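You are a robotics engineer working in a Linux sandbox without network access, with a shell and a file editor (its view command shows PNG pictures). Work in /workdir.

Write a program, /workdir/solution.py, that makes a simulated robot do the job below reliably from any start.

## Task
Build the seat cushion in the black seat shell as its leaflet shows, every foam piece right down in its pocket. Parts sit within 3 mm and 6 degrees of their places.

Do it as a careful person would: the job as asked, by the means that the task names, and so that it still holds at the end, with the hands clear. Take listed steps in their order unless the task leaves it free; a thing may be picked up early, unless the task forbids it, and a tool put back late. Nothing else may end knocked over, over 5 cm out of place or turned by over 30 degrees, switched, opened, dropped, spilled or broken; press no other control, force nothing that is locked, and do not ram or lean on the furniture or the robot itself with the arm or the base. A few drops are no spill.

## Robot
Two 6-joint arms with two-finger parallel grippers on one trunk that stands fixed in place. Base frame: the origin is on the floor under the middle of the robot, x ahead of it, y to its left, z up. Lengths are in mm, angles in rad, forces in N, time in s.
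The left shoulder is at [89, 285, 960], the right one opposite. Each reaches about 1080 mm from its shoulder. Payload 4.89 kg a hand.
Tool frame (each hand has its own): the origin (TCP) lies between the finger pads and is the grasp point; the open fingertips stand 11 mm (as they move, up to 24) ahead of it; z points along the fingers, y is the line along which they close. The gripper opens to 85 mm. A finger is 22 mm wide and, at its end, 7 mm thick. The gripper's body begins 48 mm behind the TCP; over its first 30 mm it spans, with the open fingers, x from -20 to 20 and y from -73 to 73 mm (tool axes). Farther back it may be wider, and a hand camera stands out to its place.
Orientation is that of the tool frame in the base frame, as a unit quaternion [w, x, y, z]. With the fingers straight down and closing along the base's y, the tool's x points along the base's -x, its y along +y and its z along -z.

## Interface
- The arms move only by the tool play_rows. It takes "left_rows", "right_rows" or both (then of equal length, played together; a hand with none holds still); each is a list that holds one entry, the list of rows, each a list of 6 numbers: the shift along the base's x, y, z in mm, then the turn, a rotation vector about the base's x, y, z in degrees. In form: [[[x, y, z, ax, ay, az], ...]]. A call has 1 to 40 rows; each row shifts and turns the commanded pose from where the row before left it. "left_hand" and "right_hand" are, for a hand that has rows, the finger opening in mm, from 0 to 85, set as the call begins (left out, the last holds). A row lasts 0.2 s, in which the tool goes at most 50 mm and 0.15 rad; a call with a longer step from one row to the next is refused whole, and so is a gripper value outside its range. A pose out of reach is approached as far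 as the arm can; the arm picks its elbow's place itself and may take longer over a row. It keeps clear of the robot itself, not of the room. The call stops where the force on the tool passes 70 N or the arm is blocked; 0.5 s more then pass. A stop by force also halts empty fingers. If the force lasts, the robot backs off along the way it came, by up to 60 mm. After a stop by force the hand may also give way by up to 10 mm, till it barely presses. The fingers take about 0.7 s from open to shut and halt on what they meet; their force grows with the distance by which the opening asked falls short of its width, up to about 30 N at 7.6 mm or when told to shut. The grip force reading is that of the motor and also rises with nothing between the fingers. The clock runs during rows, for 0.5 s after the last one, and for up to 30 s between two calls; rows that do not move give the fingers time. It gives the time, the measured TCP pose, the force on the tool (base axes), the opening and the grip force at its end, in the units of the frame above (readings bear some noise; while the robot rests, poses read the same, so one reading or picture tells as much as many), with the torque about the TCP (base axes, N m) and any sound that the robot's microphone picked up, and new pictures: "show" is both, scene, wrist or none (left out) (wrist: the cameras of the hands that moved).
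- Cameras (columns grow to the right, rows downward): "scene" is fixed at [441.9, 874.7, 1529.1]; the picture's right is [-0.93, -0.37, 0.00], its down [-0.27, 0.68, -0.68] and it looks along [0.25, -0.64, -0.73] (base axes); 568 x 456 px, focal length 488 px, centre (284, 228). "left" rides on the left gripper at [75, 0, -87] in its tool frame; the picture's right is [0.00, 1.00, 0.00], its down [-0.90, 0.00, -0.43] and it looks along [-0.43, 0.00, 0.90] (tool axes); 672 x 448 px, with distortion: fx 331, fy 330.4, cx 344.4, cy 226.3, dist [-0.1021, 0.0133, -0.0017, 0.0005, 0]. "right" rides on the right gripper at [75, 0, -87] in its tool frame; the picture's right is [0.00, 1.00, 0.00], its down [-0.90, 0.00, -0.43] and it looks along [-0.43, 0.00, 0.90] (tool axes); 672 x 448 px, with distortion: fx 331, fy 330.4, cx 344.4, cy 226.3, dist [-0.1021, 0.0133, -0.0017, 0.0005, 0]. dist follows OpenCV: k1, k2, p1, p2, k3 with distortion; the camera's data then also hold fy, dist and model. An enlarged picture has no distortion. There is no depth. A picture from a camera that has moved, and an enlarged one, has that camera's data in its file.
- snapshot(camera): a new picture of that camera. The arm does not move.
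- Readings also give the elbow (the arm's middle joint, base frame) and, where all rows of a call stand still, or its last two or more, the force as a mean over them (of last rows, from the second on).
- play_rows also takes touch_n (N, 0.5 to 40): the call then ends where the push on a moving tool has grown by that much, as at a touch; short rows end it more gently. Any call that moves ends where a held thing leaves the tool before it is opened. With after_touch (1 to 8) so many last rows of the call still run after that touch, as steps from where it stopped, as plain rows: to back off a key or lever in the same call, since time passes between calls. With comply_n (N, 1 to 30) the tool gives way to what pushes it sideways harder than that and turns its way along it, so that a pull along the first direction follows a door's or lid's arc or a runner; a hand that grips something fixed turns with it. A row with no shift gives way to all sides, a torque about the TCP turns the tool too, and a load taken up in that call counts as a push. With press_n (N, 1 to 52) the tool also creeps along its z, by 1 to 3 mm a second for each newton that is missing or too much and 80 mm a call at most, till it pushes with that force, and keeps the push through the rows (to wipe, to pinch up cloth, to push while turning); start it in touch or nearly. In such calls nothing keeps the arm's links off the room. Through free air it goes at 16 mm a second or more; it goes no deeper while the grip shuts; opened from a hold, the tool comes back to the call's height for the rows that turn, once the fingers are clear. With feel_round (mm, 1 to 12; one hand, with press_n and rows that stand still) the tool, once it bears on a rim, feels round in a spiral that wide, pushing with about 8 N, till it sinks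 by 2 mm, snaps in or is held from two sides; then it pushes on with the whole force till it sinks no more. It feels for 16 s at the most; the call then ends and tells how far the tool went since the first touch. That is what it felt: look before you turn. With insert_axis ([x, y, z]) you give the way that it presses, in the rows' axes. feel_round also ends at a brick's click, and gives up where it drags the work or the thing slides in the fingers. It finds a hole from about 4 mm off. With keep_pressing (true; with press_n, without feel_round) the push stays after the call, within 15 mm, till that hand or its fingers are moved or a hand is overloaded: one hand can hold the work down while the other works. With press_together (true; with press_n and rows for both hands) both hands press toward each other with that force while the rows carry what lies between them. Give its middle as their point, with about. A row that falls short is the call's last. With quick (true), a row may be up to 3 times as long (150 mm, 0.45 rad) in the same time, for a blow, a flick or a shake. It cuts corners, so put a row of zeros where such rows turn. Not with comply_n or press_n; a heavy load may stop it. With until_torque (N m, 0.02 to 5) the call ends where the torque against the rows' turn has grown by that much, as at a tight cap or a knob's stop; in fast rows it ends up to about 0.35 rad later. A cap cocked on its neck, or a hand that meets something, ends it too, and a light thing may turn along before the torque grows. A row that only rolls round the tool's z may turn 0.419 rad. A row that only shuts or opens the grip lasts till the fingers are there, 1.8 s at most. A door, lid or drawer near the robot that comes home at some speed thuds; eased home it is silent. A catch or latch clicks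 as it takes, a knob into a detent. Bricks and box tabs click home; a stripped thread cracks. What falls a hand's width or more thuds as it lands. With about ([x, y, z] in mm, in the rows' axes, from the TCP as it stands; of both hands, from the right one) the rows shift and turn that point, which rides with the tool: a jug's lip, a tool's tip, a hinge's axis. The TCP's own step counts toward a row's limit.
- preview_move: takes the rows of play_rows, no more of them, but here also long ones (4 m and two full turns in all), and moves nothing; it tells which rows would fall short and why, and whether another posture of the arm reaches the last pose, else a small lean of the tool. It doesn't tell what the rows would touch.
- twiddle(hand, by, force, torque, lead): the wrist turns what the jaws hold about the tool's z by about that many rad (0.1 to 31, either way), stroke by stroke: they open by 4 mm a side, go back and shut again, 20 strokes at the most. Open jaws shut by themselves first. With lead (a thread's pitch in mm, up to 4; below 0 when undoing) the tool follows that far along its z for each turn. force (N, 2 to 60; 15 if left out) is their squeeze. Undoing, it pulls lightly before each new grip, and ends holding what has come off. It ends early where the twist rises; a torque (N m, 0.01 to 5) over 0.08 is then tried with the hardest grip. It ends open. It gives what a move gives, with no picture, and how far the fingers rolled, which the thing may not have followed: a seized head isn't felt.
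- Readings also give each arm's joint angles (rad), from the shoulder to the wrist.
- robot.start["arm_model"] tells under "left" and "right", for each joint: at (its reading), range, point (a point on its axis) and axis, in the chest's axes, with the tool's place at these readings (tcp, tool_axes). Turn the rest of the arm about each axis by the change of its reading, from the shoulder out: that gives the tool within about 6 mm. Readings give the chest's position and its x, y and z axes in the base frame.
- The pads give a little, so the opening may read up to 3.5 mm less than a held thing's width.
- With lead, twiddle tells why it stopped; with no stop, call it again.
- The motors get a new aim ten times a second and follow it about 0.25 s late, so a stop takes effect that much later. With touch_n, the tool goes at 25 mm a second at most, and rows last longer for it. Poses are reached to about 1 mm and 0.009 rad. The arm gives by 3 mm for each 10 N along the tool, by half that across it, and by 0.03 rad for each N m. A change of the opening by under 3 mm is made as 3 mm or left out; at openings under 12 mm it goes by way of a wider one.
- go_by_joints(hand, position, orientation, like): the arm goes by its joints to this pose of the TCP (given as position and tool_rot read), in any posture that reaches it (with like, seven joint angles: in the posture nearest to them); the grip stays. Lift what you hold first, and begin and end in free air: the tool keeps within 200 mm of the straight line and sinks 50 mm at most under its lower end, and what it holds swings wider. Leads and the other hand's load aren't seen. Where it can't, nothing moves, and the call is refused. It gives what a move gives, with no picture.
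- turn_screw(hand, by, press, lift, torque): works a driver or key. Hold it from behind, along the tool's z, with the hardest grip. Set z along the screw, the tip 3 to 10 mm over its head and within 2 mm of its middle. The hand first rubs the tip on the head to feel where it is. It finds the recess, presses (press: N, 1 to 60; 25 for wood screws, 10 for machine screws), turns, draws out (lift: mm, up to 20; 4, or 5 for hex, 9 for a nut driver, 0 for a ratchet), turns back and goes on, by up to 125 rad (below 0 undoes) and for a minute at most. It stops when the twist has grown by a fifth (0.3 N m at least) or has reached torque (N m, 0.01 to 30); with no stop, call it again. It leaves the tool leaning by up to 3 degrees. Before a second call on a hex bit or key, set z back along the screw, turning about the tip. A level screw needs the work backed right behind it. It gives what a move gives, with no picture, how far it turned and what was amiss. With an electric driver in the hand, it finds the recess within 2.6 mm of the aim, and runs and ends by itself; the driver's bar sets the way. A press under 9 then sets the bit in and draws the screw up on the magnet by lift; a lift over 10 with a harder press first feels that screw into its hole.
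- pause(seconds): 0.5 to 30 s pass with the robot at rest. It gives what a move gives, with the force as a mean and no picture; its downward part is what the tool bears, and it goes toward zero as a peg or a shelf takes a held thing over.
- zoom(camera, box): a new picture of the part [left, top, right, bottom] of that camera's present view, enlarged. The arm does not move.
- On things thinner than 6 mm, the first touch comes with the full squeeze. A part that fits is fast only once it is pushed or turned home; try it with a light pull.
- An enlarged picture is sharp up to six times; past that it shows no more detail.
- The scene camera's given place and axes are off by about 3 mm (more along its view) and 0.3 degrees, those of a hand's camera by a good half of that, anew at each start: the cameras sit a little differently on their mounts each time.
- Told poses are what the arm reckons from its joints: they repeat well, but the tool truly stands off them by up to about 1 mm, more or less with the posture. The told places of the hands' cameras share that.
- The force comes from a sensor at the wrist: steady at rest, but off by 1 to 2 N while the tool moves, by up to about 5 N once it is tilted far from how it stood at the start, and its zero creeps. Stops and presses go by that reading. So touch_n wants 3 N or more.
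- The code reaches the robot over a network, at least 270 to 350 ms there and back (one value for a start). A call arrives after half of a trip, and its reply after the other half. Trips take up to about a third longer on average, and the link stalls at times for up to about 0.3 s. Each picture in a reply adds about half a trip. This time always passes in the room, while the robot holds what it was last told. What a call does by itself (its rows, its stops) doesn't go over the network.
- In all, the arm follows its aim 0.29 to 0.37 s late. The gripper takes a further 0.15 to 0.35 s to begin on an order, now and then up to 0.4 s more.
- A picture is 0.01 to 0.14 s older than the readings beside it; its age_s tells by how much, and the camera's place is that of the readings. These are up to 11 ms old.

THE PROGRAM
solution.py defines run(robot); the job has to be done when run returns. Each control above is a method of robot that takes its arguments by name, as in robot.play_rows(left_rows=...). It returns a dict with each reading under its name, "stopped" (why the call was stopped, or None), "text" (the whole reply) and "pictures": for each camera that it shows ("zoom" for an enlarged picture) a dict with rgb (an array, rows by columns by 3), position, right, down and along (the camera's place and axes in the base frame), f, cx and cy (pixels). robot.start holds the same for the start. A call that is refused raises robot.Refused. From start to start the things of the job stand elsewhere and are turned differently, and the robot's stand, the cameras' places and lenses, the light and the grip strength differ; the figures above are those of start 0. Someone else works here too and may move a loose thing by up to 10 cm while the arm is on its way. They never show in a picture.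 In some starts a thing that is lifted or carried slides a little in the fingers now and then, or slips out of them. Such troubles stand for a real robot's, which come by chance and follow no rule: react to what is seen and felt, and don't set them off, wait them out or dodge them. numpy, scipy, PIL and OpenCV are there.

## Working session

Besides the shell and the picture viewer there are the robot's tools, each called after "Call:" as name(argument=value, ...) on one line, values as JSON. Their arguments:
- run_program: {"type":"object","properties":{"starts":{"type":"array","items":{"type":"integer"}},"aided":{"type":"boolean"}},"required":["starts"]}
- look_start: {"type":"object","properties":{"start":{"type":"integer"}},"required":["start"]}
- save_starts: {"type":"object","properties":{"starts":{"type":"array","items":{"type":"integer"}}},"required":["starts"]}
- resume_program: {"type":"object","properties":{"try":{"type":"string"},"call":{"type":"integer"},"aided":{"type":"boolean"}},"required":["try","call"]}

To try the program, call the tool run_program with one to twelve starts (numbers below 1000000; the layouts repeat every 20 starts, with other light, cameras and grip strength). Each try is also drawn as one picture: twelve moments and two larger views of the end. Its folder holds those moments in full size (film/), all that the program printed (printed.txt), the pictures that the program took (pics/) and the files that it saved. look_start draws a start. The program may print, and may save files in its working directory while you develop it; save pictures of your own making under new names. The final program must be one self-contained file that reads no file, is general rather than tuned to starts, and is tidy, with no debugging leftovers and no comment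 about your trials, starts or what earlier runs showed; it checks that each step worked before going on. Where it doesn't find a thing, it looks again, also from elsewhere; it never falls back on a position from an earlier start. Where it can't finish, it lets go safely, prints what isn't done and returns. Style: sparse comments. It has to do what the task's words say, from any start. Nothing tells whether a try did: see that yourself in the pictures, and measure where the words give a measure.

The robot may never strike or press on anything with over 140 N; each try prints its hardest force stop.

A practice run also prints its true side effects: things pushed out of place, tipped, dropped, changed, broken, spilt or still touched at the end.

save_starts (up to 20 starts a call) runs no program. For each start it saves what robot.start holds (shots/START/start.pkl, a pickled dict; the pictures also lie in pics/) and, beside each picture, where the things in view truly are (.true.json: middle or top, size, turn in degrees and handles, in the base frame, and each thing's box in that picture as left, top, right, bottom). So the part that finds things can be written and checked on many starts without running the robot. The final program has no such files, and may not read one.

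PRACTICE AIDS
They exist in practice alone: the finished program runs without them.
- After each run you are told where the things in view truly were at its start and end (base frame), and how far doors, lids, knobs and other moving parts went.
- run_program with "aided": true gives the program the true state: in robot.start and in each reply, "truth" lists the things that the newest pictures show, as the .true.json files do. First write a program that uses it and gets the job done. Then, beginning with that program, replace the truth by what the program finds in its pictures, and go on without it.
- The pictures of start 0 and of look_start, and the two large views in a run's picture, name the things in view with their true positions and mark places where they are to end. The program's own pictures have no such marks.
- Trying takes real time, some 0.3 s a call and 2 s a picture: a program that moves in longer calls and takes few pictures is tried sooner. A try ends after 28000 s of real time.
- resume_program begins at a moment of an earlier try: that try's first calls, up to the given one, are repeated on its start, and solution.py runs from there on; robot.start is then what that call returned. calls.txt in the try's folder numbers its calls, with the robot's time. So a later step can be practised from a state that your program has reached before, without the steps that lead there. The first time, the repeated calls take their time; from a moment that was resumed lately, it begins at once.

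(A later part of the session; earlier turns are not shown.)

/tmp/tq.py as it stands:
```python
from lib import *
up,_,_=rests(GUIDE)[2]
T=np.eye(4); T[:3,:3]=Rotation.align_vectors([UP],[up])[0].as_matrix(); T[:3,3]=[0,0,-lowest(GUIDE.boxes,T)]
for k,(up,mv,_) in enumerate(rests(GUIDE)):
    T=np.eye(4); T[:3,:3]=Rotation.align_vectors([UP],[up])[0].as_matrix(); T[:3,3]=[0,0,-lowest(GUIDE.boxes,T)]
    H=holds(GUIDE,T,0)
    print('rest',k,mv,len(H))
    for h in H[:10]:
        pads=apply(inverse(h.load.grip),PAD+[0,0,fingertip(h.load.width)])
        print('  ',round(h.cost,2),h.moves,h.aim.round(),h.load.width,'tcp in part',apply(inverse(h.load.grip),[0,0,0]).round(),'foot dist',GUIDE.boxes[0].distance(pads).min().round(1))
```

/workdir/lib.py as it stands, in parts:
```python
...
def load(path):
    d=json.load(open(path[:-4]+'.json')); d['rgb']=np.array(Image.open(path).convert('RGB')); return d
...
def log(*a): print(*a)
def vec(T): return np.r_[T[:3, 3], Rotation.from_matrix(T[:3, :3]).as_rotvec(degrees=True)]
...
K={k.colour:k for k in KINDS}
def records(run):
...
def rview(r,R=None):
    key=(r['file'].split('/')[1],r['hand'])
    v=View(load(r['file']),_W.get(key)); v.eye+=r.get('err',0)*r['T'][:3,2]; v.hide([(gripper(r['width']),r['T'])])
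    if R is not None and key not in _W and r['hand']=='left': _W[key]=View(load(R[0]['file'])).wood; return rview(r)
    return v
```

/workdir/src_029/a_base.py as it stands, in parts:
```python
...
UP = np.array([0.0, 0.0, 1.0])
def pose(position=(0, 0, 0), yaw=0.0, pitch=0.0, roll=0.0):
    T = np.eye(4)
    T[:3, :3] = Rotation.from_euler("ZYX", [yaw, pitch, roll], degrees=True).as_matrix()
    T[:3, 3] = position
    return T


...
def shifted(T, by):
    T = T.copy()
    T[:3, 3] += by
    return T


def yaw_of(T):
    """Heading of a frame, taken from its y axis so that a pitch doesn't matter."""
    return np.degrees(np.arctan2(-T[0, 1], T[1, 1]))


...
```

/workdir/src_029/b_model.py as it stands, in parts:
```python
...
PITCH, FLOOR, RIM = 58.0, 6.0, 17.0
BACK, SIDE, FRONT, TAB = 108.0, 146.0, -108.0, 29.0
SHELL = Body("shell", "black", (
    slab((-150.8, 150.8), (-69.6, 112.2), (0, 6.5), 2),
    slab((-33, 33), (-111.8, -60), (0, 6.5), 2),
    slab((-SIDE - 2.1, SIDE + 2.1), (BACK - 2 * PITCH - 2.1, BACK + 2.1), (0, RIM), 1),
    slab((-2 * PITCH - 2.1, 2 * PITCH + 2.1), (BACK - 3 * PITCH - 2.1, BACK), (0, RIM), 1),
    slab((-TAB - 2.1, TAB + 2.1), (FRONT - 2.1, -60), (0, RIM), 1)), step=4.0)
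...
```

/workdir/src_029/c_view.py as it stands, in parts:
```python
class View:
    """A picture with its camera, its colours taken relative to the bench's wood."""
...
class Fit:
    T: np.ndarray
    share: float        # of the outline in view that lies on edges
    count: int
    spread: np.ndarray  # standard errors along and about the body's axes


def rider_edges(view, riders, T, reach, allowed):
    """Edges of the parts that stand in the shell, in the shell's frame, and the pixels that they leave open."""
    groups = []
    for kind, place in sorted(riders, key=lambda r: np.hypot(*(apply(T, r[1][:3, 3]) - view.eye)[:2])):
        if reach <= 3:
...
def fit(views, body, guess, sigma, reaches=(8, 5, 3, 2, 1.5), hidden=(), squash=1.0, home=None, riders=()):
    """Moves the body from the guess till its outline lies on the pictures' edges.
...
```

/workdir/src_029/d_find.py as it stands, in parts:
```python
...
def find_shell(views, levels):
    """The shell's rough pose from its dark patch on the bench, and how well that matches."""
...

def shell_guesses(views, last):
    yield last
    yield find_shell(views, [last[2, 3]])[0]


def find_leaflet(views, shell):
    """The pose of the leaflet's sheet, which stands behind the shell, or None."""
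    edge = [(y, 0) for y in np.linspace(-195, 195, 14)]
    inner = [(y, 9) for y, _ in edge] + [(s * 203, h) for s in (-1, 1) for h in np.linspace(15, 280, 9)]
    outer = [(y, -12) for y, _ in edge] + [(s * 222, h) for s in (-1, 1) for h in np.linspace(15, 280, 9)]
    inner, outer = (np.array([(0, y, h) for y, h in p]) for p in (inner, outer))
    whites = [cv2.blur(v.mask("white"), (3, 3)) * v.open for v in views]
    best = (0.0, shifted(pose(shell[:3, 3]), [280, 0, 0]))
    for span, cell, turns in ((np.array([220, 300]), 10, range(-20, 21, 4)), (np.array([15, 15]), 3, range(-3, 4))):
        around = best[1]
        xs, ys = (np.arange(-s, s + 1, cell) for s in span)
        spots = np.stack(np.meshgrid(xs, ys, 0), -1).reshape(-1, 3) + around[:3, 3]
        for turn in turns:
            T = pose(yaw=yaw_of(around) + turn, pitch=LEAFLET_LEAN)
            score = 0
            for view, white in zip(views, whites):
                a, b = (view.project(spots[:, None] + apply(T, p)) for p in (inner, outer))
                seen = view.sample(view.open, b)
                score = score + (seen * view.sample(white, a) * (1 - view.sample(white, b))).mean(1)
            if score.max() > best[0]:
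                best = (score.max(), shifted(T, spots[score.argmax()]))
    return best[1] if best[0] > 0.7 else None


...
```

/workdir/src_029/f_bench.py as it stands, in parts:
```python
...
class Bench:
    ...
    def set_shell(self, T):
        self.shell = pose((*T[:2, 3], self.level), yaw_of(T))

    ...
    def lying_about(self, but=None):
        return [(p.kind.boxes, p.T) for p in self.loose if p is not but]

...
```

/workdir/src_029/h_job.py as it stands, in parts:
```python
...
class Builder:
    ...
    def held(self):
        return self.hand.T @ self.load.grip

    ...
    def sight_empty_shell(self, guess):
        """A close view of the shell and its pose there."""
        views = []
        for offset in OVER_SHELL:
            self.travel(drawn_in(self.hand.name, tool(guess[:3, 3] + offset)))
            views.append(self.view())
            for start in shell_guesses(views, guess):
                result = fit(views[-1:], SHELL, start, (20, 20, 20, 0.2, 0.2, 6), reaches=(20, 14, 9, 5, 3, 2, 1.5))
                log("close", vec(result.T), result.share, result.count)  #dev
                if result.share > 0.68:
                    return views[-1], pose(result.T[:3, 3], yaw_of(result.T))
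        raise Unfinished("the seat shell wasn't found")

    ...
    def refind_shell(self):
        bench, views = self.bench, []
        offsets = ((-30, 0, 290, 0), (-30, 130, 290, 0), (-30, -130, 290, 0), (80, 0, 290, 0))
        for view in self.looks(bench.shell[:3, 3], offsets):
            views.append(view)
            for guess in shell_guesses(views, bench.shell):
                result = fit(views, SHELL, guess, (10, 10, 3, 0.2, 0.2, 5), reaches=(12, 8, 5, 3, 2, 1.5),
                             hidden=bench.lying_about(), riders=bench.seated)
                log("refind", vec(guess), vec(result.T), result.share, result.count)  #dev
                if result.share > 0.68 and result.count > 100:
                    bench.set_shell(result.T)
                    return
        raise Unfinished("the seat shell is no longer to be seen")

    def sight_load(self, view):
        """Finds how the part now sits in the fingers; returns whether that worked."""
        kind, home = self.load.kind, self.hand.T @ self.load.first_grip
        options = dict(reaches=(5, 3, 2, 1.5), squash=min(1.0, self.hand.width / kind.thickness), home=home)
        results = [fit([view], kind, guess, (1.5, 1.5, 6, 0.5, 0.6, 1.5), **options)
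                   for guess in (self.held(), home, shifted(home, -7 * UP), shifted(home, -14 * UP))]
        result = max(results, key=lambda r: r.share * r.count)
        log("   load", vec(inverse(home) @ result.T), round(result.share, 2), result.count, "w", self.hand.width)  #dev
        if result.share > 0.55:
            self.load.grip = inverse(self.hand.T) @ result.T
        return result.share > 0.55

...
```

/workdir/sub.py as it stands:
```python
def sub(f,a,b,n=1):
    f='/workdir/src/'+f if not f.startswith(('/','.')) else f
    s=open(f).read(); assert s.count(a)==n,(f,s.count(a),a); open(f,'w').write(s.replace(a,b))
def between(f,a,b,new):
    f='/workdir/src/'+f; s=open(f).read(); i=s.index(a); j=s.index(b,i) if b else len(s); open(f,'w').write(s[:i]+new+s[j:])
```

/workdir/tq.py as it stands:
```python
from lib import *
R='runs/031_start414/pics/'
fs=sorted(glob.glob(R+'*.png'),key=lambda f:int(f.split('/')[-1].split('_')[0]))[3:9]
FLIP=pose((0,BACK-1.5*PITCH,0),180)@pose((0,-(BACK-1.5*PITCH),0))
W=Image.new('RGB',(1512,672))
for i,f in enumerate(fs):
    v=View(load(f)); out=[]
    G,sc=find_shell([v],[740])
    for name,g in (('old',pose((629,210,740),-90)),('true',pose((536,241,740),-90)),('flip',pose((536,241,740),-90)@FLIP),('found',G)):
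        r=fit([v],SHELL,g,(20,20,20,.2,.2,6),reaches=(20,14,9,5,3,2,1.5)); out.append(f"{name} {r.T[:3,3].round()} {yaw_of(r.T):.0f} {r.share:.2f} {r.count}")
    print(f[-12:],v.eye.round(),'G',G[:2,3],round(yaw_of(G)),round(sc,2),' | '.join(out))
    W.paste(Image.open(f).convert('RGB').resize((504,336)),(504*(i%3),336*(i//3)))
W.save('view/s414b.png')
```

```bash
cd /workdir && sed -n 300,570p src/h_job.py
```

```text
        self.observe()
        if part.seen_from == np.inf and part in self.bench.loose:
            self.bench.failed.append((plan.hand, plan.aim))
            self.look_again(part)
        fresh = self.plan(kind, place)
        if fresh and fresh.part is part and fresh.hand == plan.hand \
                and np.abs(fresh.aim - plan.aim)[[0, 1, 3, 4]].max() < 12:
            return fresh
        return None

    def look_again(self, part):
        self.bench.loose = [p for p in self.bench.loose if p is not part]
        self.examine(part.kind, apply(part.T, part.kind.middle))

    def shut(self, part, load, opening):
        """Shuts the fingers; returns whether the part is between them."""
        self.move(width=0, still=5)
        self.move(still=1)
        log("   shut", self.hand.width, self.hand.reply[self.hand.name + "_gripper_force"])  #dev
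        if 0.55 * load.width < self.hand.width < load.width + 3:
            self.bench.lift(part)
            self.load = load
        else:
            self.move(width=opening, still=5)
        return self.load is not None

    def pick(self, plan):
        """Takes the standing part under the hand; returns whether it is in the fingers."""
        hand, part, kind, aim = self.hand, plan.part, plan.part.kind, plan.aim
        self.move(raised(aim, kind.height - kind.grip + 45), step=15)
        if not self.move(aim, step=5, touch=6, look=True):
            result = fit([self.view()], kind, plan.start, (5, 5, 3, 0, 0, 5))
            log("   low", vec(inverse(plan.start) @ result.T), round(result.share, 2), result.count)  #dev
            if result.share > 0.55 and gap(result.T, plan.start) < 8:
                centred = grip_aim(kind, result.T, aim[4])
                centred[2:4] = aim[2], aim[3] + wrap(centred[3] - aim[3])
                self.move(hand.toward(centred), step=3, still=1)
                x, _, z = apply(inverse(hand.T), result.T[:3, 3])
                load = Load(kind, pose((x, 0, z), pitch=aim[4] - 180), kind.thickness)
                if self.shut(part, load, kind.thickness + OPENING):
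                    return True
        self.move(raised(hand.aim, HOVER), step=20, look=True)
        self.observe()
        if part in self.bench.loose and gap(part.T, plan.start) < 8:
            self.bench.failed.append((hand.name, aim))
            self.look_again(part)
        return False

    def rescue(self, part):
        """Takes a stray part to a free place on the bench, standing or a move nearer to that."""
        bench, kind = self.bench, part.kind
        way = plan_rescue(bench, part, self.hand.name)
        log("!rescue", kind.colour, "lean", lean_of(part.T), way and (way[0], way[1].aim, way[1].moves, way[1].load.width, way[2]))  #dev
        if way is None:
            if not self.drag(part):
                in_the_way = [p for p in bench.loose if p.sure and not p.stray and gap(p.T, part.T) < 160]
                for neighbour in sorted(in_the_way, key=lambda p: gap(p.T, part.T))[:1]:
                    neighbour.stray = True
            return self.look_again(part)
        name, hold, opening = way
        self.use(name)
        hand, aim = self.hand, hold.aim.copy()
        bench.failed.append((name, hold.aim))
        self.travel(raised(aim, HOVER), width=opening)
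        result = fit([self.view()], kind, part.T, (3, 3, 3, 1, 1, 1), hidden=alike(kind, bench.parts(part)))
        log("   hover", result.T[:3, 3] - part.T[:3, 3], result.share, result.count)  #dev
        if result.share > 0.4:
            across = frame(aim)[:3, 1]
            aim[:3] += across * (across @ (apply(result.T, kind.middle) - apply(part.T, kind.middle)))
            if opening < hold.span + 6:
                # With so little room, one finger is to slide down the rounded top and not to land on the foot.
                aim[:3] -= 1.5 * part.T[:3, 2]
            if self.move(hand.toward(aim), step=4, touch=5):
                self.move(raised(hand.aim, 3), step=2)
            if hand.T[2, 3] < aim[2] + 10 and self.shut(part, hold.load, opening):
                self.move(raised(hand.aim, 30), step=5)
                return self.put_aside()
        self.move(raised(hand.aim, 40), step=10)
        self.look_again(part)

    def drag(self, part):
        """Draws a lying part into the open with the fingertips on its top; returns whether there was a way to."""
        way = plan_drag(self.bench, part) if lean_of(part.T) > 45 else None
        log("!drag", way)  #dev
        if way is None:
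            return False
        name, aim, shift = way
        self.use(name)
        self.bench.failed.append((name, aim))
        self.bench.drawn.append((aim[:3], shift))
        if self.travel(raised(aim, HOVER), width=0, look=False):
            self.move(raised(aim, 20), step=15)
            if self.move(raised(aim, -8), step=2, touch=3) and abs(self.hand.T[2, 3] - aim[2]) < 9:
                self.move(self.hand.aim + [*shift, 0, 0], step=4, press=4)
                log("   dragged", aim_of(self.hand.T) - aim, self.hand.force)  #dev
                part.T = shifted(part.T, shift)
            self.move(raised(self.hand.aim, 40), step=10)
            self.refind_shell()
        return True

    def let_go(self, extra):
        load, self.load = self.load, None
        self.move(width=load.width + extra, still=6)
        self.move(raised(self.hand.aim, 30), step=10)
        self.move(raised(self.hand.aim, HOVER - 30), step=20, look=True)

    def set_down(self, aim, part, early):
        """Lowers the held part to the bench and lets it go, unless it touches more than early mm too soon."""
        bench, spot = self.bench, apply(part.T, part.kind.middle)
        touched = False
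        if self.travel(aim):
            self.observe()
            if clearance(apply(part.T, skin(part.kind.boxes)), bench.parts()) > 5:
                touched = self.move(raised(aim, -13), step=4, touch=4) and self.hand.reply["stopped"]
        log("   set down", self.hand.T[2, 3] - aim[2], aim, part.stray)  #dev
        if not touched or self.hand.T[2, 3] > aim[2] + early:
            bench.failed.append((self.hand.name, aim))
            bench.mark(spot, 30, False)
            return False
        self.let_go(OPENING)
        bench.loose.append(part)
        if part.stray or early > 16:
            self.look_again(part)
        else:
            self.observe()
        return True

    def put_aside(self, place=None):
        # A part that touches too soon wherever it is tried has turned in the fingers.
        for pocket, early in [(place, 16)] * 2 + [(None, 16)] + [(None, 55)] * 3:
            _, aim, part = best_spot(self.bench, self.hand.name, self.load, self.held()[:3, 3], pocket)
            if aim is not None and self.set_down(aim, part, early):
                return
        raise Unfinished("there is no room to set a part down")

    def aim_for(self, end):
        aim = aim_of(pose(end[:3, 3], yaw_of(end)) @ inverse(self.load.grip))
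        aim[3] = self.hand.aim[3] + wrap(aim[3] - self.hand.aim[3])
        return aim

    def insert(self, place):
        """Lowers the held part into its pocket and lets it go there; returns whether it went right down."""
        bench, hand, kind = self.bench, self.hand, self.load.kind
        for _ in range(3):
            cost, end = best_end(bench, hand.name, kind, self.load.grip, bench.shell @ place)
            turned = inverse(bench.shell) @ end
            if cost == np.inf or not self.travel(aim_of(end @ inverse(self.load.grip))):
                return False
            view = self.view()
            if not self.sight_load(view):
                return False
            shell = self.sight_shell(view)
            if shell is not None:
                break
            self.refind_shell()
        else:
            return False
        aim = self.aim_for(shell @ turned)
        self.move(at_height(aim, hand.aim[2] - 8))
        for nudge in ((0, 0), (0, 0), (1.8, 0), (-1.8, 0), (0, 1.8), (0, -1.8)):
            if self.move(raised(aim, RIM - FLOOR + 6), step=5, touch=6, look=True):
                self.move(raised(hand.aim, 6), step=3, look=True)
            view = self.view()
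            shell = self.sight_shell(view, 0.45) if self.sight_load(view) else None
            if shell is None:
                return False
            aim = self.aim_for(shell @ turned @ pose((*nudge, 0)))
            if hand.T[2, 3] > aim[2] + 35:
                return False
            command = hand.toward(aim)
            self.move(raised(command, RIM - FLOOR + 4), step=3, still=1)
            self.move(raised(command, -6), step=2, touch=6)
            log("   depth", aim_of(hand.T) - aim, hand.force)  #dev
            if hand.T[2, 3] < aim[2] + 4.5:
                self.let_go(RELEASE)
                return True
        return False

    # The job

    def advance(self, kind, place):
        """Does the next thing toward filling this pocket."""
        bench = self.bench
        for part in [p for p in bench.loose if p.stray]:
            if part.kind is not kind or not sits(kind, bench.shell @ place, part.T):
                return self.rescue(part)
            bench.lift(part)
            return bench.seated.append((kind, place))
        plan = self.plan(kind, place)
        log("plan", kind.name, plan and (plan.hand, plan.aim, plan.direct, round(plan.cost, 2)))  #dev
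        if plan is None:
            hemmed_in = [p for p in bench.loose if p.kind is kind and p.sure]
            if hemmed_in:
                hemmed_in[0].stray = True
            elif not (self.search(kind) or self.search(kind)):
                raise Unfinished(f"no {kind.name} was found")
            return
        plan = self.approach(plan, place)
        if plan and self.pick(plan):
            if plan.direct and self.insert(place):
                bench.seated.append((kind, place))
                self.confirm(kind, place, self.view())
            else:
                self.put_aside(place)
                if plan.direct and bench.missing():
                    self.examine(bench.missing()[0], apply(bench.shell, place[:3, 3]))

    def fill(self, kind, place):
        for _ in range(24):
            if self.bench.filled(place):
                return
            try:
                self.advance(kind, place)
            except Dropped:
                fallen, self.load = self.load.kind, None
                log("DROPPED", fallen.name, self.hand.aim)  #dev
                print(f"A {fallen.name} has left the fingers; looking for it.")
                self.examine(fallen, self.hand.aim)
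        if not self.bench.filled(place):
            raise Unfinished(f"a {kind.name} couldn't be put in its pocket")

    def check(self):
        """Looks the whole cushion over; returns whether every part is right down."""
        bench, doubtful = self.bench, [(seat, 0) for seat in self.bench.seated]
        for view in self.looks(bench.shell[:3, 3], ((-20, 0, 200, 0), (-20, 0, 200, 60), (-20, 0, 200, -60))):
            shell = self.sight_shell(view)
            counted = [(seat, votes + self.verdict(view, shell, *seat)) for seat, votes in doubtful]
            doubtful = [(seat, votes) for seat, votes in counted if votes <= 0]
            if not doubtful:
                break
        log("!doubtful", len(doubtful))  #dev
        return all(self.confirm(*seat) for seat, _ in doubtful)

    def build(self):
        self.find_work()
        self.survey(NEAR_RING, lambda: not self.bench.missing())
        for _ in range(4):
            for kind, place in itertools.chain(*STEPS):
                self.fill(kind, place)
            if self.check():
                return
        raise Unfinished("not every part stays in its pocket")

    def stand_clear(self):
        """Sets down what is still held and lifts the hand away."""
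        with contextlib.suppress(Unfinished, Dropped):
            if self.load:
                self.put_aside()
        if self.load:
            load, self.load = self.load, None
            self.move(at_height(self.hand.aim, self.bench.level + 30), step=4, touch=4)
            self.move(width=load.width + RELEASE, still=6)
        if self.bench:
            self.move(at_height(self.hand.aim, max(self.hand.aim[2], self.bench.level + 260)), step=25)


def run(robot):
    builder = Builder(robot)
    try:
        builder.build()
    except Exception as trouble:
        log("!TROUBLE", __import__("traceback").format_exc().replace(";", ","))  #dev
        empty = [kind.name for kind, place in itertools.chain(*STEPS)
                 if not (builder.bench and builder.bench.filled(place))]
        print(f"Not done: {trouble}. Not in their pockets: {', '.join(empty) or 'none known'}.")
    with contextlib.suppress(robot.Refused):
        builder.stand_clear()
```

```bash
cd /workdir && python tq.py; ls runs | wc -l; grep -h "^.*close" runs/02[0-9]_*/log.txt | awk '{print $(NF-1)}' | sort -n | awk '{a[NR]=$1} END{print NR, a[1],a[2],a[3],a[4],a[5],a[6],a[7],a[8],a[int(NR/10)],a[int(NR/2)]}'; grep -h "refind" runs/0[12][0-9]_*/log.txt | tail -50
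```

```text
002_left.png [ 535.  207. 1057.] G [630. 208.] -90 0.91 old [631. 208. 738.] -90 0.98 436 | true [536. 241. 740.] -90 0.00 0 | flip [578. 241. 740.] 90 0.00 0 | found [631. 208. 738.] -90 0.98 437
010_left.png [ 536.  206. 1055.] G [582. 238.] 90 0.75 old [629. 210. 740.] -90 0.00 0 | true [538. 239. 738.] -90 1.00 340 | flip [580. 239. 738.] 90 0.72 261 | found [580. 239. 738.] 90 0.72 261
018_left.png [ 484.  237. 1054.] G [540. 238.] -90 0.91 old [629. 210. 740.] -90 0.00 0 | true [538. 239. 738.] -90 0.99 421 | flip [580. 239. 737.] 90 0.80 354 | found [538. 239. 738.] -90 0.99 421
21_right.png [ 485.  239. 1058.] G [534. 238.] -90 0.9 old [631. 232. 732.] -90 0.04 18 | true [534. 240. 742.] -90 0.99 422 | flip [577. 239. 741.] 90 0.80 355 | found [534. 240. 742.] -90 0.99 422
025_left.png [ 415.  446. 1087.] G [540. 238.] -90 0.93 old [646. 241. 749.] -90 0.13 33 | true [539. 239. 739.] -90 0.96 433 | flip [581. 239. 739.] 90 0.63 166 | found [539. 239. 739.] -90 0.96 433
026_left.png [ 655.  446. 1087.] G [582. 238.] 90 0.35 old [629. 210. 740.] -90 0.00 0 | true [539. 239. 738.] -90 0.94 135 | flip [582. 239. 739.] 90 0.72 118 | found [582. 239. 739.] 90 0.72 118
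137
68 0.31 0.39 0.97 0.97 0.97 0.97 0.97 0.97 0.97 0.99
refind [477.66 109.06 739.89   0.     0.   -89.87] [477.13 111.2  739.92   0.08   0.12 -89.91] 0.88 396
refind [477.13 110.95 739.89   0.     0.   -89.87] [477.92 112.35 739.86   0.05   0.1  -89.79] 0.93 421
refind [477.63 109.72 739.89   0.     0.   -89.88] [476.8  111.5  739.92   0.06   0.11 -89.86] 0.87 424
refind [590.66 222.03 740.29   0.     0.   -88.91] [589.54 220.37 740.59   0.06   0.08 -88.94] 0.87 377
refind [578.22 160.2  740.09  -0.    -0.   -90.07] [577.98 161.08 740.32   0.04   0.06 -90.05] 0.89 424
refind [628.45 120.5  739.99  -0.    -0.   -90.89] [628.36 121.58 740.19   0.1    0.03 -90.98] 0.9 408
refind [628.28 121.16 739.99  -0.    -0.   -90.96] [628.36 121.32 739.92   0.06  -0.   -90.96] 0.91 437
refind [578.1  161.89 740.19  -0.    -0.   -90.26] [579.33 161.12 740.79   0.1   -0.01 -90.29] 0.89 380
refind [578.12 161.72 740.19  -0.    -0.   -90.25] [579.24 161.13 740.76   0.1    0.   -90.27] 0.9 381
refind [577.94 161.86 740.19  -0.    -0.   -90.3 ] [579.2  161.08 740.45   0.07   0.01 -90.24] 0.89 378
refind [578.05 161.89 740.19  -0.    -0.   -90.28] [579.49 161.13 740.77   0.1   -0.03 -90.24] 0.9 383
refind [578.22 161.79 740.19  -0.    -0.   -90.31] [579.44 161.2  740.91   0.16  -0.05 -90.3 ] 0.9 381
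refind [578.3  161.94 740.19  -0.    -0.   -90.3 ] [579.3  161.15 740.73   0.15  -0.02 -90.28] 0.9 382
refind [578.28 162.19 740.19  -0.    -0.   -90.27] [579.33 160.86 740.82   0.15  -0.04 -90.26] 0.9 382
refind [577.97 161.95 740.19  -0.    -0.   -90.28] [579.17 161.14 740.87   0.09  -0.02 -90.29] 0.9 381
refind [578.34 161.99 740.19  -0.    -0.   -90.32] [579.2  161.25 740.94   0.11  -0.04 -90.2 ] 0.89 379
refind [578.3  161.94 740.19  -0.    -0.   -90.29] [579.33 161.14 740.79   0.14   0.01 -90.25] 0.89 379
refind [578.01 161.99 740.19  -0.    -0.   -90.27] [579.31 161.11 740.94   0.13  -0.02 -90.25] 0.88 375
refind [578.14 161.85 740.19  -0.    -0.   -90.29] [579.35 161.24 740.75   0.13   0.   -90.27] 0.9 379
refind [578.12 161.87 740.19  -0.    -0.   -90.31] [579.27 161.07 740.72   0.1   -0.01 -90.26] 0.9 385
refind [578.48 161.99 740.19  -0.    -0.   -90.29] [579.49 161.07 740.59   0.15   0.01 -90.27] 0.9 379
refind [578.29 161.89 740.19  -0.    -0.   -90.28] [579.03 160.95 740.66   0.1   -0.02 -90.22] 0.9 383
refind [578.19 161.99 740.19  -0.    -0.   -90.25] [579.03 161.26 740.72   0.13  -0.01 -90.28] 0.9 381
refind [578.07 161.92 740.19  -0.    -0.   -90.27] [579.38 161.08 740.95   0.12  -0.03 -90.2 ] 0.94 402
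refind [578.3  161.87 740.19  -0.    -0.   -90.26] [579.47 161.21 740.87   0.13  -0.01 -90.25] 0.88 375
refind [578.24 161.96 740.19  -0.    -0.   -90.28] [579.47 161.02 740.52   0.13  -0.05 -90.27] 0.9 381
refind [578.26 162.37 740.19  -0.    -0.   -90.3 ] [579.47 161.03 740.37   0.11  -0.02 -90.26] 0.9 382
refind [578.28 161.85 740.19  -0.    -0.   -90.27] [579.7  160.98 740.3    0.14   0.03 -90.25] 0.9 381
refind [578.45 162.13 740.19  -0.    -0.   -90.31] [579.3  161.15 740.73   0.09  -0.03 -90.23] 0.89 378
refind [578.21 161.3  740.19  -0.    -0.   -90.28] [579.38 161.3  740.54   0.12  -0.02 -90.28] 0.9 382
refind [578.35 162.2  740.19  -0.    -0.   -90.25] [579.37 161.33 740.65   0.11  -0.01 -90.26] 0.9 383
refind [577.94 162.27 740.19  -0.    -0.   -90.29] [579.21 161.15 740.79   0.12  -0.05 -90.26] 0.89 381
refind [578.38 161.76 740.19  -0.    -0.   -90.27] [579.23 161.23 740.89   0.15   0.02 -90.26] 0.89 377
refind [578.53 162.28 740.19  -0.    -0.   -90.26] [579.05 161.24 740.84   0.1    0.01 -90.27] 0.9 378
refind [578.05 161.36 740.19  -0.    -0.   -90.27] [579.28 161.34 741.07   0.18  -0.08 -90.28] 0.96 406
refind [578.25 161.61 740.19  -0.    -0.   -90.31] [579.38 161.13 741.02   0.12  -0.02 -90.22] 0.97 411
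refind [630.33 209.64 740.29  -0.    -0.   -90.11] [629.77 208.58 740.11   0.04   0.01 -90.13] 0.86 381
refind [629.26 161.86 739.99   0.     0.   -89.66] [628.25 161.52 739.96   0.1    0.02 -89.59] 0.96 409
refind [631.3  161.63 739.99   0.     0.   -89.91] [631.27 159.88 740.24   0.03   0.03 -89.95] 0.9 397
refind [627.49 161.69 739.99   0.     0.   -89.68] [628.4  161.58 739.54  -0.     0.04 -89.62] 0.89 421
refind [437.94 137.25 740.49  -0.    -0.   -96.79] [437.83 138.14 740.64  -0.     0.04 -96.75] 0.9 382
refind [435.75 133.97 740.49  -0.    -0.   -96.96] [435.37 136.62 740.58  -0.03   0.01 -96.95] 0.9 440
refind [535.47 237.49 740.39   0.     0.    -1.41] [536.4  236.96 740.8    0.     0.16  -1.42] 0.85 398
refind [535.84 236.92 740.39   0.     0.    -1.39] [536.32 236.71 740.59   0.1    0.03  -1.42] 0.82 449
refind [536.08 210.37 740.29   0.     0.   167.1 ] [537.49 208.58 741.21   0.03  -0.04 167.06] 0.91 426
refind [578.86 161.13 740.59  -0.    -0.   -90.03] [578.78 160.91 741.02   0.03   0.08 -89.97] 0.96 404
refind [577.79 160.53 740.59   0.     0.   -89.99] [578.56 161.15 740.68  -0.05   0.03 -89.97] 0.88 413
refind [580.47 159.41 740.39  -0.    -0.   -90.11] [579.48 158.54 740.53   0.04  -0.01 -90.1 ] 0.89 379
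refind [577.81 158.45 740.39   0.     0.   -89.91] [578.09 160.68 740.29   0.07   0.07 -89.93] 0.87 387
refind [578.12 160.13 740.39   0.     0.   -89.96] [579.41 158.42 740.52   0.06  -0.05 -90.09] 0.92 409
```

```bash
cd /workdir && grep -H "close" runs/0[012][0-9]_*/log.txt | awk '{ s=$(NF-1); print }' | python3 -c "
import sys,re,collections
d=collections.OrderedDict()
for l in sys.stdin:
    f,rest=l.split(':',1)
    nums=re.findall(r'-?\d+\.?\d*',rest.split('close')[1])
    d.setdefault(f,[]).append((round(float(nums[0])),round(float(nums[1])),round(float(nums[5])),round(float(nums[6]),2),nums[7]))
for f,v in d.items():
    if len(v)>2 or abs(v[0][2]+90)>10: print(f,v)
"; grep -l "refind \[53[56]" runs/*/log.txt
```

```text
runs/008_start107/log.txt [(711, 183, -173, 0.99, '383')]
runs/009_start133/log.txt [(532, 207, 167, 0.99, '400')]
runs/009_start139/log.txt [(535, 235, -1, 0.96, '401')]
runs/011_start167/log.txt [(712, 185, -173, 0.98, '438')]
runs/016_start203/log.txt [(729, 159, -90, 0.98, '424'), (716, 146, -91, 0.02, '10'), (674, 187, -91, 1.0, '419'), (674, 187, -91, 0.99, '415')]
runs/016_start207/log.txt [(710, 182, -173, 0.99, '410'), (726, 174, -172, 0.4, '147'), (765, 179, -172, 0.98, '313'), (766, 179, -172, 0.99, '359')]
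runs/017_start223/log.txt [(727, 163, -90, 0.98, '423'), (711, 172, -90, 0.18, '75'), (755, 207, -90, 0.99, '394'), (755, 207, -90, 0.99, '414')]
runs/017_start227/log.txt [(711, 180, -173, 0.98, '422'), (711, 180, -173, 0.98, '353')]
runs/017_start233/log.txt [(536, 212, 167, 0.98, '400'), (537, 207, 172, 0.22, '65'), (589, 175, 172, 0.96, '320'), (589, 175, 172, 0.99, '357')]
runs/017_start239/log.txt [(536, 239, -1, 1.0, '425'), (536, 239, -1, 1.0, '363')]
runs/018_start247/log.txt [(711, 180, -173, 0.99, '432'), (729, 184, -176, 0.07, '26'), (625, 221, -173, 1.0, '297'), (625, 221, -173, 0.99, '357')]
runs/018_start253/log.txt [(532, 207, 167, 0.99, '400'), (532, 207, 167, 0.99, '355')]
runs/018_start259/log.txt [(536, 239, -1, 1.0, '444'), (536, 239, -1, 1.0, '369')]
runs/021_start302/log.txt [(580, 161, -90, 0.98, '428'), (584, 153, -91, 0.39, '164'), (584, 132, -91, 0.99, '413'), (584, 131, -91, 0.97, '409')]
runs/021_start327/log.txt [(709, 181, -173, 0.99, '423'), (709, 181, -173, 0.97, '362')]
runs/021_start333/log.txt [(534, 207, 167, 0.98, '396'), (534, 207, 167, 0.98, '355')]
runs/023_start349/log.txt [(624, 179, -89, 0.98, '424'), (628, 173, -91, 0.31, '129'), (627, 123, -91, 0.99, '415'), (627, 123, -91, 0.98, '411')]
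runs/028_start353/log.txt [(537, 208, 167, 0.97, '401'), (537, 209, 167, 0.98, '354')]
runs/028_start359/log.txt [(536, 237, -1, 1.0, '400'), (536, 237, -1, 1.0, '392')]
runs/029_start353/log.txt [(537, 208, 167, 0.98, '403'), (537, 208, 167, 0.99, '357')]
runs/017_start239/log.txt
runs/028_start359/log.txt
runs/029_start353/log.txt
```

```bash
cd /workdir && python - <<'EOF'
from sub import *
between('d_find.py','def shell_guesses','def find_leaflet','''def shell_guesses(views, last):
    """The last pose and a fresh find, each either way round, since the grid of pockets fits both."""
    half_turn = pose((0, 2 * BACK - 3 * PITCH, 0), 180)
    return [guess @ turn for guess in (last, find_shell(views, [last[2, 3]])[0]) for turn in (np.eye(4), half_turn)]


''')
sub('c_view.py','''    spread: np.ndarray  # standard errors along and about the body's axes

''','''    spread: np.ndarray  # standard errors along and about the body's axes


def best_fit(results):
    return max(results, key=lambda r: r.share * r.count)

''')
sub('h_job.py','''            for start in shell_guesses(views, guess):
                result = fit(views[-1:], SHELL, start, (20, 20, 20, 0.2, 0.2, 6), reaches=(20, 14, 9, 5, 3, 2, 1.5))
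                log("close", vec(result.T), result.share, result.count)  #dev
                if result.share > 0.68:
                    return views[-1], pose(result.T[:3, 3], yaw_of(result.T))
''','''            result = best_fit(fit(views[-1:], SHELL, T, (20, 20, 20, 0.2, 0.2, 6), reaches=(20, 14, 9, 5, 3, 2, 1.5))
                              for T in shell_guesses(views, guess))
            log("close", vec(result.T), result.share, result.count)  #dev
            if result.share > 0.6:
                guess = pose(result.T[:3, 3], yaw_of(result.T))
            if result.share > 0.84:
                return views[-1], guess
''')
sub('h_job.py','''            for guess in shell_guesses(views, bench.shell):
                result = fit(views, SHELL, guess, (10, 10, 3, 0.2, 0.2, 5), reaches=(12, 8, 5, 3, 2, 1.5),
                             hidden=bench.lying_about(), riders=bench.seated)
                log("refind", vec(guess), vec(result.T), result.share, result.count)  #dev
                if result.share > 0.68 and result.count > 100:
                    bench.set_shell(result.T)
                    return
''','''            options = dict(reaches=(12, 8, 5, 3, 2, 1.5), hidden=bench.lying_about(), riders=bench.seated)
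            result = best_fit(fit(views, SHELL, T, (10, 10, 3, 0.2, 0.2, 5), **options)
                              for T in shell_guesses(views, bench.shell))
            log("refind", vec(bench.shell), vec(result.T), result.share, result.count)  #dev
            if result.share > 0.68 and result.count > 100:
                bench.set_shell(result.T)
                return
''')
sub('h_job.py','''        results = [fit([view], kind, guess, (1.5, 1.5, 6, 0.5, 0.6, 1.5), **options)
                   for guess in (self.held(), home, shifted(home, -7 * UP), shifted(home, -14 * UP))]
        result = max(results, key=lambda r: r.share * r.count)
''','''        result = best_fit(fit([view], kind, guess, (1.5, 1.5, 6, 0.5, 0.6, 1.5), **options)
                          for guess in (self.held(), home, shifted(home, -7 * UP), shifted(home, -14 * UP)))
''')
EOF
cat > tq2.py <<'EOF'
from lib import *
import time
FLIP=pose((0,BACK-1.5*PITCH,0),180)@pose((0,-(BACK-1.5*PITCH),0))
print(np.abs(FLIP-pose((0, 2 * BACK - 3 * PITCH, 0), 180)).max())
R='runs/031_start414/pics/'
fs=sorted(glob.glob(R+'*.png'),key=lambda f:int(f.split('/')[-1].split('_')[0]))[3:9]
for f in fs:
    v=View(load(f)); t=time.time()
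    rs=[fit([v],SHELL,T,(20,20,20,.2,.2,6),reaches=(20,14,9,5,3,2,1.5)) for T in shell_guesses([v],pose((629,210,740),-90))]
    r=best_fit(rs); print(f[-12:],r.T[:3,3].round(),round(yaw_of(r.T)),round(r.share,2),r.count,[round(q.share,2) for q in rs],round(time.time()-t,2))
EOF
python tq2.py; cat src/g_plan.py
```

```text
2.5717582782094417e-15
002_left.png [631. 208. 738.] -90 0.98 437 [0.98, 0.78, 0.98, 0.78] 0.36
010_left.png [538. 239. 738.] -90 1.0 340 [0.0, 0.03, 0.72, 1.0] 0.28
018_left.png [538. 239. 738.] -90 0.99 421 [0.0, 0.08, 0.99, 0.79] 0.26
21_right.png [534. 240. 742.] -90 0.99 422 [0.04, 0.0, 0.99, 0.8] 0.28
025_left.png [539. 239. 739.] -90 0.96 433 [0.13, 0.2, 0.96, 0.63] 0.24
026_left.png [539. 239. 738.] -90 0.94 135 [0.0, 0.0, 0.72, 0.94] 0.2
MOVE_COST = 16.0
PAD = np.array([(x, 0, -back) for x in np.linspace(-9, 9, 5) for back in range(2, 37, 4)])
TOOL_SHIFTS = np.array([(x, 0, z) for x in range(-48, 49, 6) for z in range(-60, 31, 6)], float)


@dataclass
class Load:
    kind: Body
    grip: np.ndarray   # the part's pose in the tool frame
    width: float

    def __post_init__(self):
        self.first_grip = self.grip


@dataclass
class Release:
    """A way to let a part go on the bench, given round the origin."""
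    cost: float
    moves: int
    aim: np.ndarray
    rest: np.ndarray


@dataclass
class Hold:
    cost: float
    moves: int
    aim: np.ndarray
    span: float        # of what the fingers pass on their way down
    load: Load


@dataclass
class Plan:
    """One part taken by one hand to its pocket or, where that can't be done at once, to the bench."""
    cost: float
    part: Part
    hand: str
    start: np.ndarray
    aim: np.ndarray
    direct: bool


def ways_round(kind, T):
    return [T @ pose(yaw=k * 360 / kind.turns) for k in range(kind.turns)]


def grip_aim(kind, T, tilt):
    return tool(apply(T, [0, 0, kind.grip + 0.15 * abs(tilt)]), yaw_of(T), tilt)


def aim_cost(bench, hand, aim, width, ample, but=None):
    """How awkward it is to come down to this aim with the fingers so far open."""
    joints, obstacles = wrist_joints(hand, aim), bench.obstacles(but)
    if joints is None or not reaches(hand, at_height(aim, max(aim[2] + 100, bench.level + 185))):
        return np.inf
    if joints[:, 2].min() < bench.level + 95 or clearance(joints, obstacles, 65) < 65:
        return np.inf
    points = apply(frame(aim), skin(gripper(width)))
    # What stands beside the bench isn't known, so the arm stays high there.
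    for arm, high, margin in ((points, 175, 125), (joints, 225, 75)):
        if (bench.beyond(arm[arm[:, 2] < bench.level + high]) > margin).any():
            return np.inf
    room = clearance(points, obstacles)
    if room < 0.5:
        return np.inf
    failures = sum(h == hand and (np.abs(a - aim) < (20, 20, 10, 25, 15)).all() for h, a in bench.failed)
    return (aim[3] / 100) ** 2 + abs(aim[4]) / 20 + 0.4 * max(0.0, ample - room) + 2.5 * failures


def best_end(bench, hand, kind, grip, T, but=None):
    """(cost, pose) of the handiest way round to set a part that is held so into the pocket at T."""
    return min(((aim_cost(bench, hand, aim_of(end @ inverse(grip)), kind.thickness + RELEASE, 3, but), end)
                for end in ways_round(kind, T)), key=lambda option: option[0])


def lowest(boxes, T):
    return min(apply(T, box.corners(box.radius))[:, 2].min() - box.radius for box in boxes)


def settled(kind, T, level):
    """The pose made true, if it is nearly one in which the part lies on the bench."""
    middle, turn = pose(apply(T, kind.middle)), np.eye(4)
    for up, moves, _ in rests(kind):
        turn[:3, :3] = Rotation.align_vectors([UP], [T[:3, :3] @ up])[0].as_matrix()
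        true = middle @ turn @ inverse(middle) @ T
        over = lowest(kind.boxes, true) - level
        if moves and lean_of(turn) < 6 and over < 3:
            return shifted(true, -over * UP)
    return T


def on_origin(load, tilt):
    """The aim at which the held part touches the level plane through the origin, its middle over that."""
    T = frame(tool((0, 0, 0), 0, tilt)) @ load.grip
    return tool((*-apply(T, load.kind.middle)[:2], -lowest(load.kind.boxes, T)), 0, tilt)


def releases(load):
    found = []
    for up, moves, play in rests(load.kind):
        x, y, z = load.grip[:3, :3] @ up
        true = np.degrees(np.arctan2(-x, -z))
        for share in (0, 0.5, 1) if play and abs(true) > 30 else (0,):
            tilt = true - np.sign(true) * share * play
            if abs(y) < 0.2 and TILTS[0] <= tilt <= TILTS[-1]:
                aim = on_origin(load, tilt)
                if lowest(gripper(load.width), frame(aim)) > 4:
                    cost = MOVE_COST * moves + abs(tilt) / 20 + 1.5 * share ** 2
                    found.append(Release(cost, moves, aim, frame(on_origin(load, true)) @ load.grip))
    return sorted(found, key=lambda release: release.cost)


def firm_shifts(kind, box, grip, width, F, level):
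    """A few (pad share, shift of the tool from F) at which the pads lie on the box and nothing else touches."""
    pads = apply(inverse(grip), TOOL_SHIFTS[:, None] + PAD + [0, 0, fingertip(width)])
    share = (box.distance(pads) < -0.4 * box.radius).mean(1)
    usable = (share >= 0.25) & (TOOL_SHIFTS @ F[2, :3] + lowest(gripper(width), F) > level + 2.5)
    share, shifts, pads = share[usable], TOOL_SHIFTS[usable], pads[usable]
    points = apply(grip, skin(kind.boxes)) - shifts[:, None] - [0, 0, 3]
    free, unpinched = (np.min([part.distance(points).min(1) for part in gripper(width + extra)], axis=0) > 0.3
                       for extra in (5, 1))
    if kind in (GUIDE, POMMEL):
        # A firm part that is caught by the knuckles or by its foot can swing in the grip.
        share = np.where(unpinched & (kind.boxes[0].distance(pads).min(1) > 12), share, share / 3)
    chosen = []
    for k in np.argsort(0.002 * np.linalg.norm(shifts, axis=1) - share):
        if free[k] and all(np.linalg.norm(F[:3, :3] @ (shifts[k] - s) / [25, 25, 7]) > 1 for _, s in chosen):
            chosen.append((share[k], shifts[k]))
    return chosen[:4]


def holds(kind, T, level):
    """Ways to take a part however it lies, those first that leave it most nearly standing."""
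    found = []
    for box, axis, sign in itertools.product(kind.boxes, range(3), (1, -1)):
        across, width, middle = sign * T[:3, axis], box.size[axis], apply(T, box.middle)
        if abs(across[2]) > 0.6 or not 20 < width < 83 or (axis == 2 and kind is not GUIDE):
            continue
        yaw, askew = np.degrees([np.arctan2(-across[0], across[1]), np.arcsin(across[2])])
        # The squeeze turns the part square to the fingers.
        squared = pose(middle, yaw, roll=-askew) @ inverse(pose(middle, yaw)) @ T
        surface = apply(T, skin((box,)))
        for tilt in TILTS:
            F = frame(tool(middle, yaw, tilt))
            for share, shift in firm_shifts(kind, box, inverse(F) @ squared, width, F, level):
                aim = tool(apply(F, shift), yaw, tilt)
                load = Load(kind, inverse(frame(aim)) @ squared, width)
                sides = (surface[surface[:, 2] > lowest(gripper(width), frame(aim))] - middle) @ F[:3, 1]
                aim[:3] += F[:3, 1] * (sides.min() + sides.max()) / 2
                for release in releases(load)[:1]:
                    cost = release.cost + 3 * (1 - share) + abs(askew) / 10 + (box is kind.boxes[0])
                    found.append(Hold(cost, release.moves, aim, np.ptp(sides), load))
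    return sorted(found, key=lambda hold: hold.cost)


def best_spot(bench, hand, load, near, place=None, but=None):
    """(cost, aim, part) to set the held part on the bench, as upright as can be and handy for its next move."""
    kind, opening = load.kind, min(load.width + OPENING, 85)
    straight = inverse(frame(grip_aim(kind, np.eye(4), 0)))
    finishers = [h for h in HANDS
                 if place is None or best_end(bench, h, kind, straight, bench.shell @ place, but)[0] < np.inf]
    spots = bench.free_spots(kind)
    best = (np.inf, None, None)
    for release in releases(load):
        if release.cost >= best[0]:
            break
        nexts = [h for h in holds(kind, release.rest, 0) if h.moves < release.moves] if release.moves else []

        def handy(spot, yaw):
            if not release.moves:
                return any(reaches(h, tool(spot + [40, 0, 150])) for h in finishers)
            return any(aim_cost(bench, h, placed(n.aim, spot, yaw), min(n.span + OPENING, 85), 0, but) < np.inf
                       for n in nexts[:24] for h in HANDS)

        options = [(release.cost + 0.03 * k + np.hypot(*(spot - near)[:2]) / 500, spot, yaw)
                   for k, spot in enumerate(spots) for yaw in range(-150, 151, 30)]
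        for cost, spot, yaw in sorted(options, key=lambda option: option[0] + (option[2] / 100) ** 2):
            if cost + (yaw / 100) ** 2 + abs(release.aim[4]) / 20 >= best[0]:
                break
            aim = placed(release.aim, spot, yaw)
            cost += aim_cost(bench, hand, aim, opening, 8, but)
            if cost < best[0] and handy(spot, yaw):
                best = (cost, aim, Part(kind, pose(spot, yaw) @ release.rest, 300, release.moves > 0))
    return best


def make_plan(bench, kind, place, tools):
    """The cheapest way to get a part of this kind to that place; tools are the hands' present aims."""
    grips = []
    for part, hand in itertools.product([p for p in bench.loose if p.kind is kind and p.sure and not p.stray], HANDS):
        for start, tilt in itertools.product(ways_round(kind, part.T), (0, 10, 20, 30)):
            aim = grip_aim(kind, start, tilt)
            cost = aim_cost(bench, hand, aim, kind.thickness + OPENING, 7, part)
            cost += np.linalg.norm(aim[:2] - tools[hand][:2]) / 300 + abs(aim[3] - tools[hand][3]) / 300
            if cost < np.inf:
                grips.append((cost + part.seen_from / 600, part, hand, start, aim))
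    grips.sort(key=lambda g: g[0])
    plans = []
    for cost, part, hand, start, aim in grips:
        if aim[4] == 0:
            cost += best_end(bench, hand, kind, inverse(frame(aim)) @ start, bench.shell @ place, part)[0]
            if cost < np.inf:
                plans.append(Plan(cost, part, hand, start, aim, True))
    if plans:
        return min(plans, key=lambda plan: plan.cost)
    for cost, part, hand, start, aim in grips:
        load = Load(kind, inverse(frame(aim)) @ start, kind.thickness)
        cost += best_spot(bench, hand, load, part.T[:3, 3], place, part)[0]
        if cost < np.inf:
            return Plan(cost, part, hand, start, aim, False)
    return None


def plan_rescue(bench, part, in_use):
    """(hand, hold, opening) to take a stray part, or None."""
    options = []
    ways = holds(part.kind, part.T, bench.level) + holds(part.kind, part.T, bench.level + RIM)
    for hold, hand in itertools.product(ways, HANDS):
        if hold.span < 87 and aim_cost(bench, hand, hold.aim, hold.span, 0, part) < np.inf:
            for extra in (30, 18, 10):
                opening = min(hold.span + extra, 85)
                cost = hold.cost + aim_cost(bench, hand, hold.aim, opening, 6, part) + (30 - extra) / 15
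                options.append((cost + 0.5 * (hand != in_use), hand, hold, opening))
    for cost, hand, hold, opening in sorted(options, key=lambda option: option[0])[:60]:
        limit = MOVE_COST * (hold.moves + 1)
        if cost < np.inf and best_spot(bench, hand, hold.load, part.T[:3, 3], but=part)[0] < limit:
            return hand, hold, opening
    return None


def plan_drag(bench, part):
    """(hand, aim on its top, shift) to draw a lying part over the bench to where it has more room, or None."""
    points, normal = apply(part.T, skin(part.kind.boxes)), max(part.T[:3, :3].T, key=lambda axis: abs(axis[2]))
    # A part that leans on something is pressed on its low side.
    spot = apply(part.T, part.kind.middle) + np.clip(60 * normal * normal[2], -15, 15)
    top = points[np.hypot(*(points - spot)[:, :2].T) < 12, 2].max()
    fallen, others = np.minimum(points, [np.inf, np.inf, bench.level + 10]), bench.obstacles(part)
    tightest, farthest = min(clearance(points, others), 4) - 1.5, max(bench.beyond(points).max(), 30)
    options = []
    for far, heading in itertools.product((40, 70, 100, 130), range(0, 360, 30)):
        shift = apply(pose(yaw=heading), [far, 0, 0])
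        room = clearance(fallen + shift, others, 40)
        if room < 8 or bench.beyond(points + shift).max() > farthest \
                or any(clearance(points + share * shift, others) < tightest for share in np.linspace(0, 1, far // 5)):
            continue
        repeats = sum(np.hypot(*(at - spot)[:2]) < 20 and by @ shift > 0.9 * far * np.linalg.norm(by)
                      for at, by in bench.drawn)
        for hand, yaw in itertools.product(HANDS, (0, -60, 60)):
            aim = tool((*spot[:2], top + fingertip(0)), yaw)
            cost = sum(aim_cost(bench, hand, aim + [*share * shift, 0, 0], 0, 5, part) for share in (0, 0.5, 1))
            options.append((cost + far / 10 - room / 2 + 10 * repeats, hand, aim, shift))
    cost, *way = min(options, key=lambda option: option[0], default=(np.inf,))
    return way if cost < np.inf else None


def route(bench, hand, start, end, floor, riding):
    """Aims that lead up to floor, across within reach and round the leaflet to end."""
    first = at_height(start, max(start[2], floor))
    options = []
    for back, turn in itertools.product(range(0, 301, 50), range(3)):
        a, b = (np.array([min(p[0], max(first[0], end[0]) - back), *p[1:]]) for p in (first, end))
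        # The hand turns on the way across, before it or after it.
        way = [first, a, (a, np.r_[a[:3], b[3:]], np.r_[b[:3], a[3:]])[turn], b, end]
        way = [first] + [q for p, q in zip(way, way[1:]) if (p != q).any()]
        stations = [first] + [s for pair in zip(way, way[1:]) for s in np.linspace(*pair, 12)]
        room = [clearance(apply(frame(s), riding), bench.stand()) for s in stations]
        tight = min(room) < min(25, room[0] - 2, room[-1] - 2)
        short = reaches(hand, first) and reaches(hand, end) and not all(reaches(hand, s) for s in stations)
        options.append((-min(room) if tight else -np.inf, short, back, turn, way))
        if not (tight or short):
            break
    way = min(options)[-1]
    return way if first[2] > start[2] + 1 else way[1:]
```

```bash
cd /workdir && grep -H "refind" runs/0*/log.txt | python3 -c "
import sys,re,math
for l in sys.stdin:
    f,rest=l.split(':',1)
    n=[float(x) for x in re.findall(r'-?\d+\.?\d*',rest.split('refind')[1])]
    if math.hypot(n[0]-n[6],n[1]-n[7])>5 or n[12]<0.8: print(f,n[:2],n[6:8],n[12:])
"; cat devhead.py; ls runs/029_start353; grep -h "  shell" runs/028_start35*/log.txt | sed 's/.*\] \([0-9.]*\) \([0-9]*\) \[.*/\1/' | sort -n | awk '{a[NR]=$1} END{print NR, a[1],a[2],a[3],a[int(NR/100)],a[int(NR/20)],a[int(NR/10)],a[int(NR/2)]}'
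```

```text
runs/011_start162/log.txt [574.85, 158.97] [571.2, 151.5] [0.38, 81.0]
runs/011_start169/log.txt [622.16, 175.66] [617.49, 181.01] [0.04, 8.0]
runs/017_start236/log.txt [438.69, 134.48] [439.47, 133.89] [0.77, 350.0]
runs/017_start236/log.txt [439.11, 133.74] [438.71, 147.12] [0.95, 363.0]
import time as _time
_LOG = open('log.txt', 'w')
np.set_printoptions(precision=2, suppress=True, linewidth=200)
def log(*a): print(*a, file=_LOG, flush=True)
def vec(T): return np.r_[T[:3, 3], Rotation.from_matrix(T[:3, :3]).as_rotvec(degrees=True)]
import pickle as _pickle, sys as _sys
_REC = []
def record(self, view):
    h = self.hand
    truth = h.reply.get('truth')
    who = _sys._getframe(2).f_code.co_name
    _REC.append(dict(t=h.reply['time_s'], hand=h.name, T=h.T.copy(), width=h.width, who=who, eye=view.eye - h.mount_error * h.T[:3, 2], err=h.mount_error, truth=truth,
                     load=self.load and (self.load.kind.colour, self.load.grip.copy()),
                     shell=self.bench and self.bench.shell.copy(), seated=self.bench and [(k.colour, p) for k, p in self.bench.seated],
                     loose=self.bench and [(p.kind.colour, p.T.copy()) for p in self.bench.loose]))
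    _pickle.dump(_REC, open('rec.pkl', 'wb'))
    log('  pic', h.name, h.reply['time_s'], who, h.aim)
_log = log
def log(*a):
    _log(*[x.split(';')[0].replace('the force on the tool changed by as much as was asked', 'touch') if isinstance(x, str) else (round(float(x), 2) if isinstance(x, (float, np.floating)) else x) for x in a])
calls.txt
film
film.png
log.txt
pics
printed.txt
rec.pkl
solution.py
187 0.61 0.71 0.76 0.61 0.79 0.81 0.92
```

```bash
cd /workdir && cat > tq3.py <<'EOF'
from lib import *
for run in sorted(glob.glob('runs/028_start35[0-4]')):
    R=records(run); n=0
    for r in R:
        if r['who']=='insert' and n<40:
            n+=1
            if n%6 not in (1,2): continue
            v=rview(r,R); riders=[(K[c],p) for c,p in r['seated']]
            hidden=[(K[c].boxes,T) for c,T in r['loose']]+([(K[r['load'][0]].boxes,r['T']@r['load'][1])] if r['load'] else [])
            out=[]
            for d in ((0,0),(58,0),(-58,0),(0,58),(0,-58)):
                f=fit([v],SHELL,r['shell']@pose((*d,0)),(4,4,3,.25,.25,2),hidden=hidden,riders=riders)
                out.append(f"{f.share:.2f}/{f.count}")
            print(run[-3:],len(riders),round(r['T'][2,3]),out)
EOF
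python tq3.py
```

```text
353 0 892 ['1.00/219', '0.58/112', '0.61/146', '0.19/41', '0.24/53']
353 0 807 ['1.00/157', '0.52/72', '0.46/74', '0.00/0', '0.16/23']
353 3 892 ['0.98/258', '0.16/49', '0.17/29', '0.16/44', '0.21/56']
353 3 809 ['0.89/209', '0.14/39', '0.11/10', '0.17/42', '0.28/52']
354 0 892 ['0.99/286', '0.76/179', '0.61/162', '0.41/143', '0.64/135']
354 0 808 ['0.97/178', '0.85/119', '0.66/141', '0.53/121', '0.55/76']
354 3 892 ['0.95/421', '0.24/107', '0.32/117', '0.21/77', '0.26/108']
354 3 809 ['0.76/214', '0.20/73', '0.36/73', '0.18/42', '0.30/79']
```

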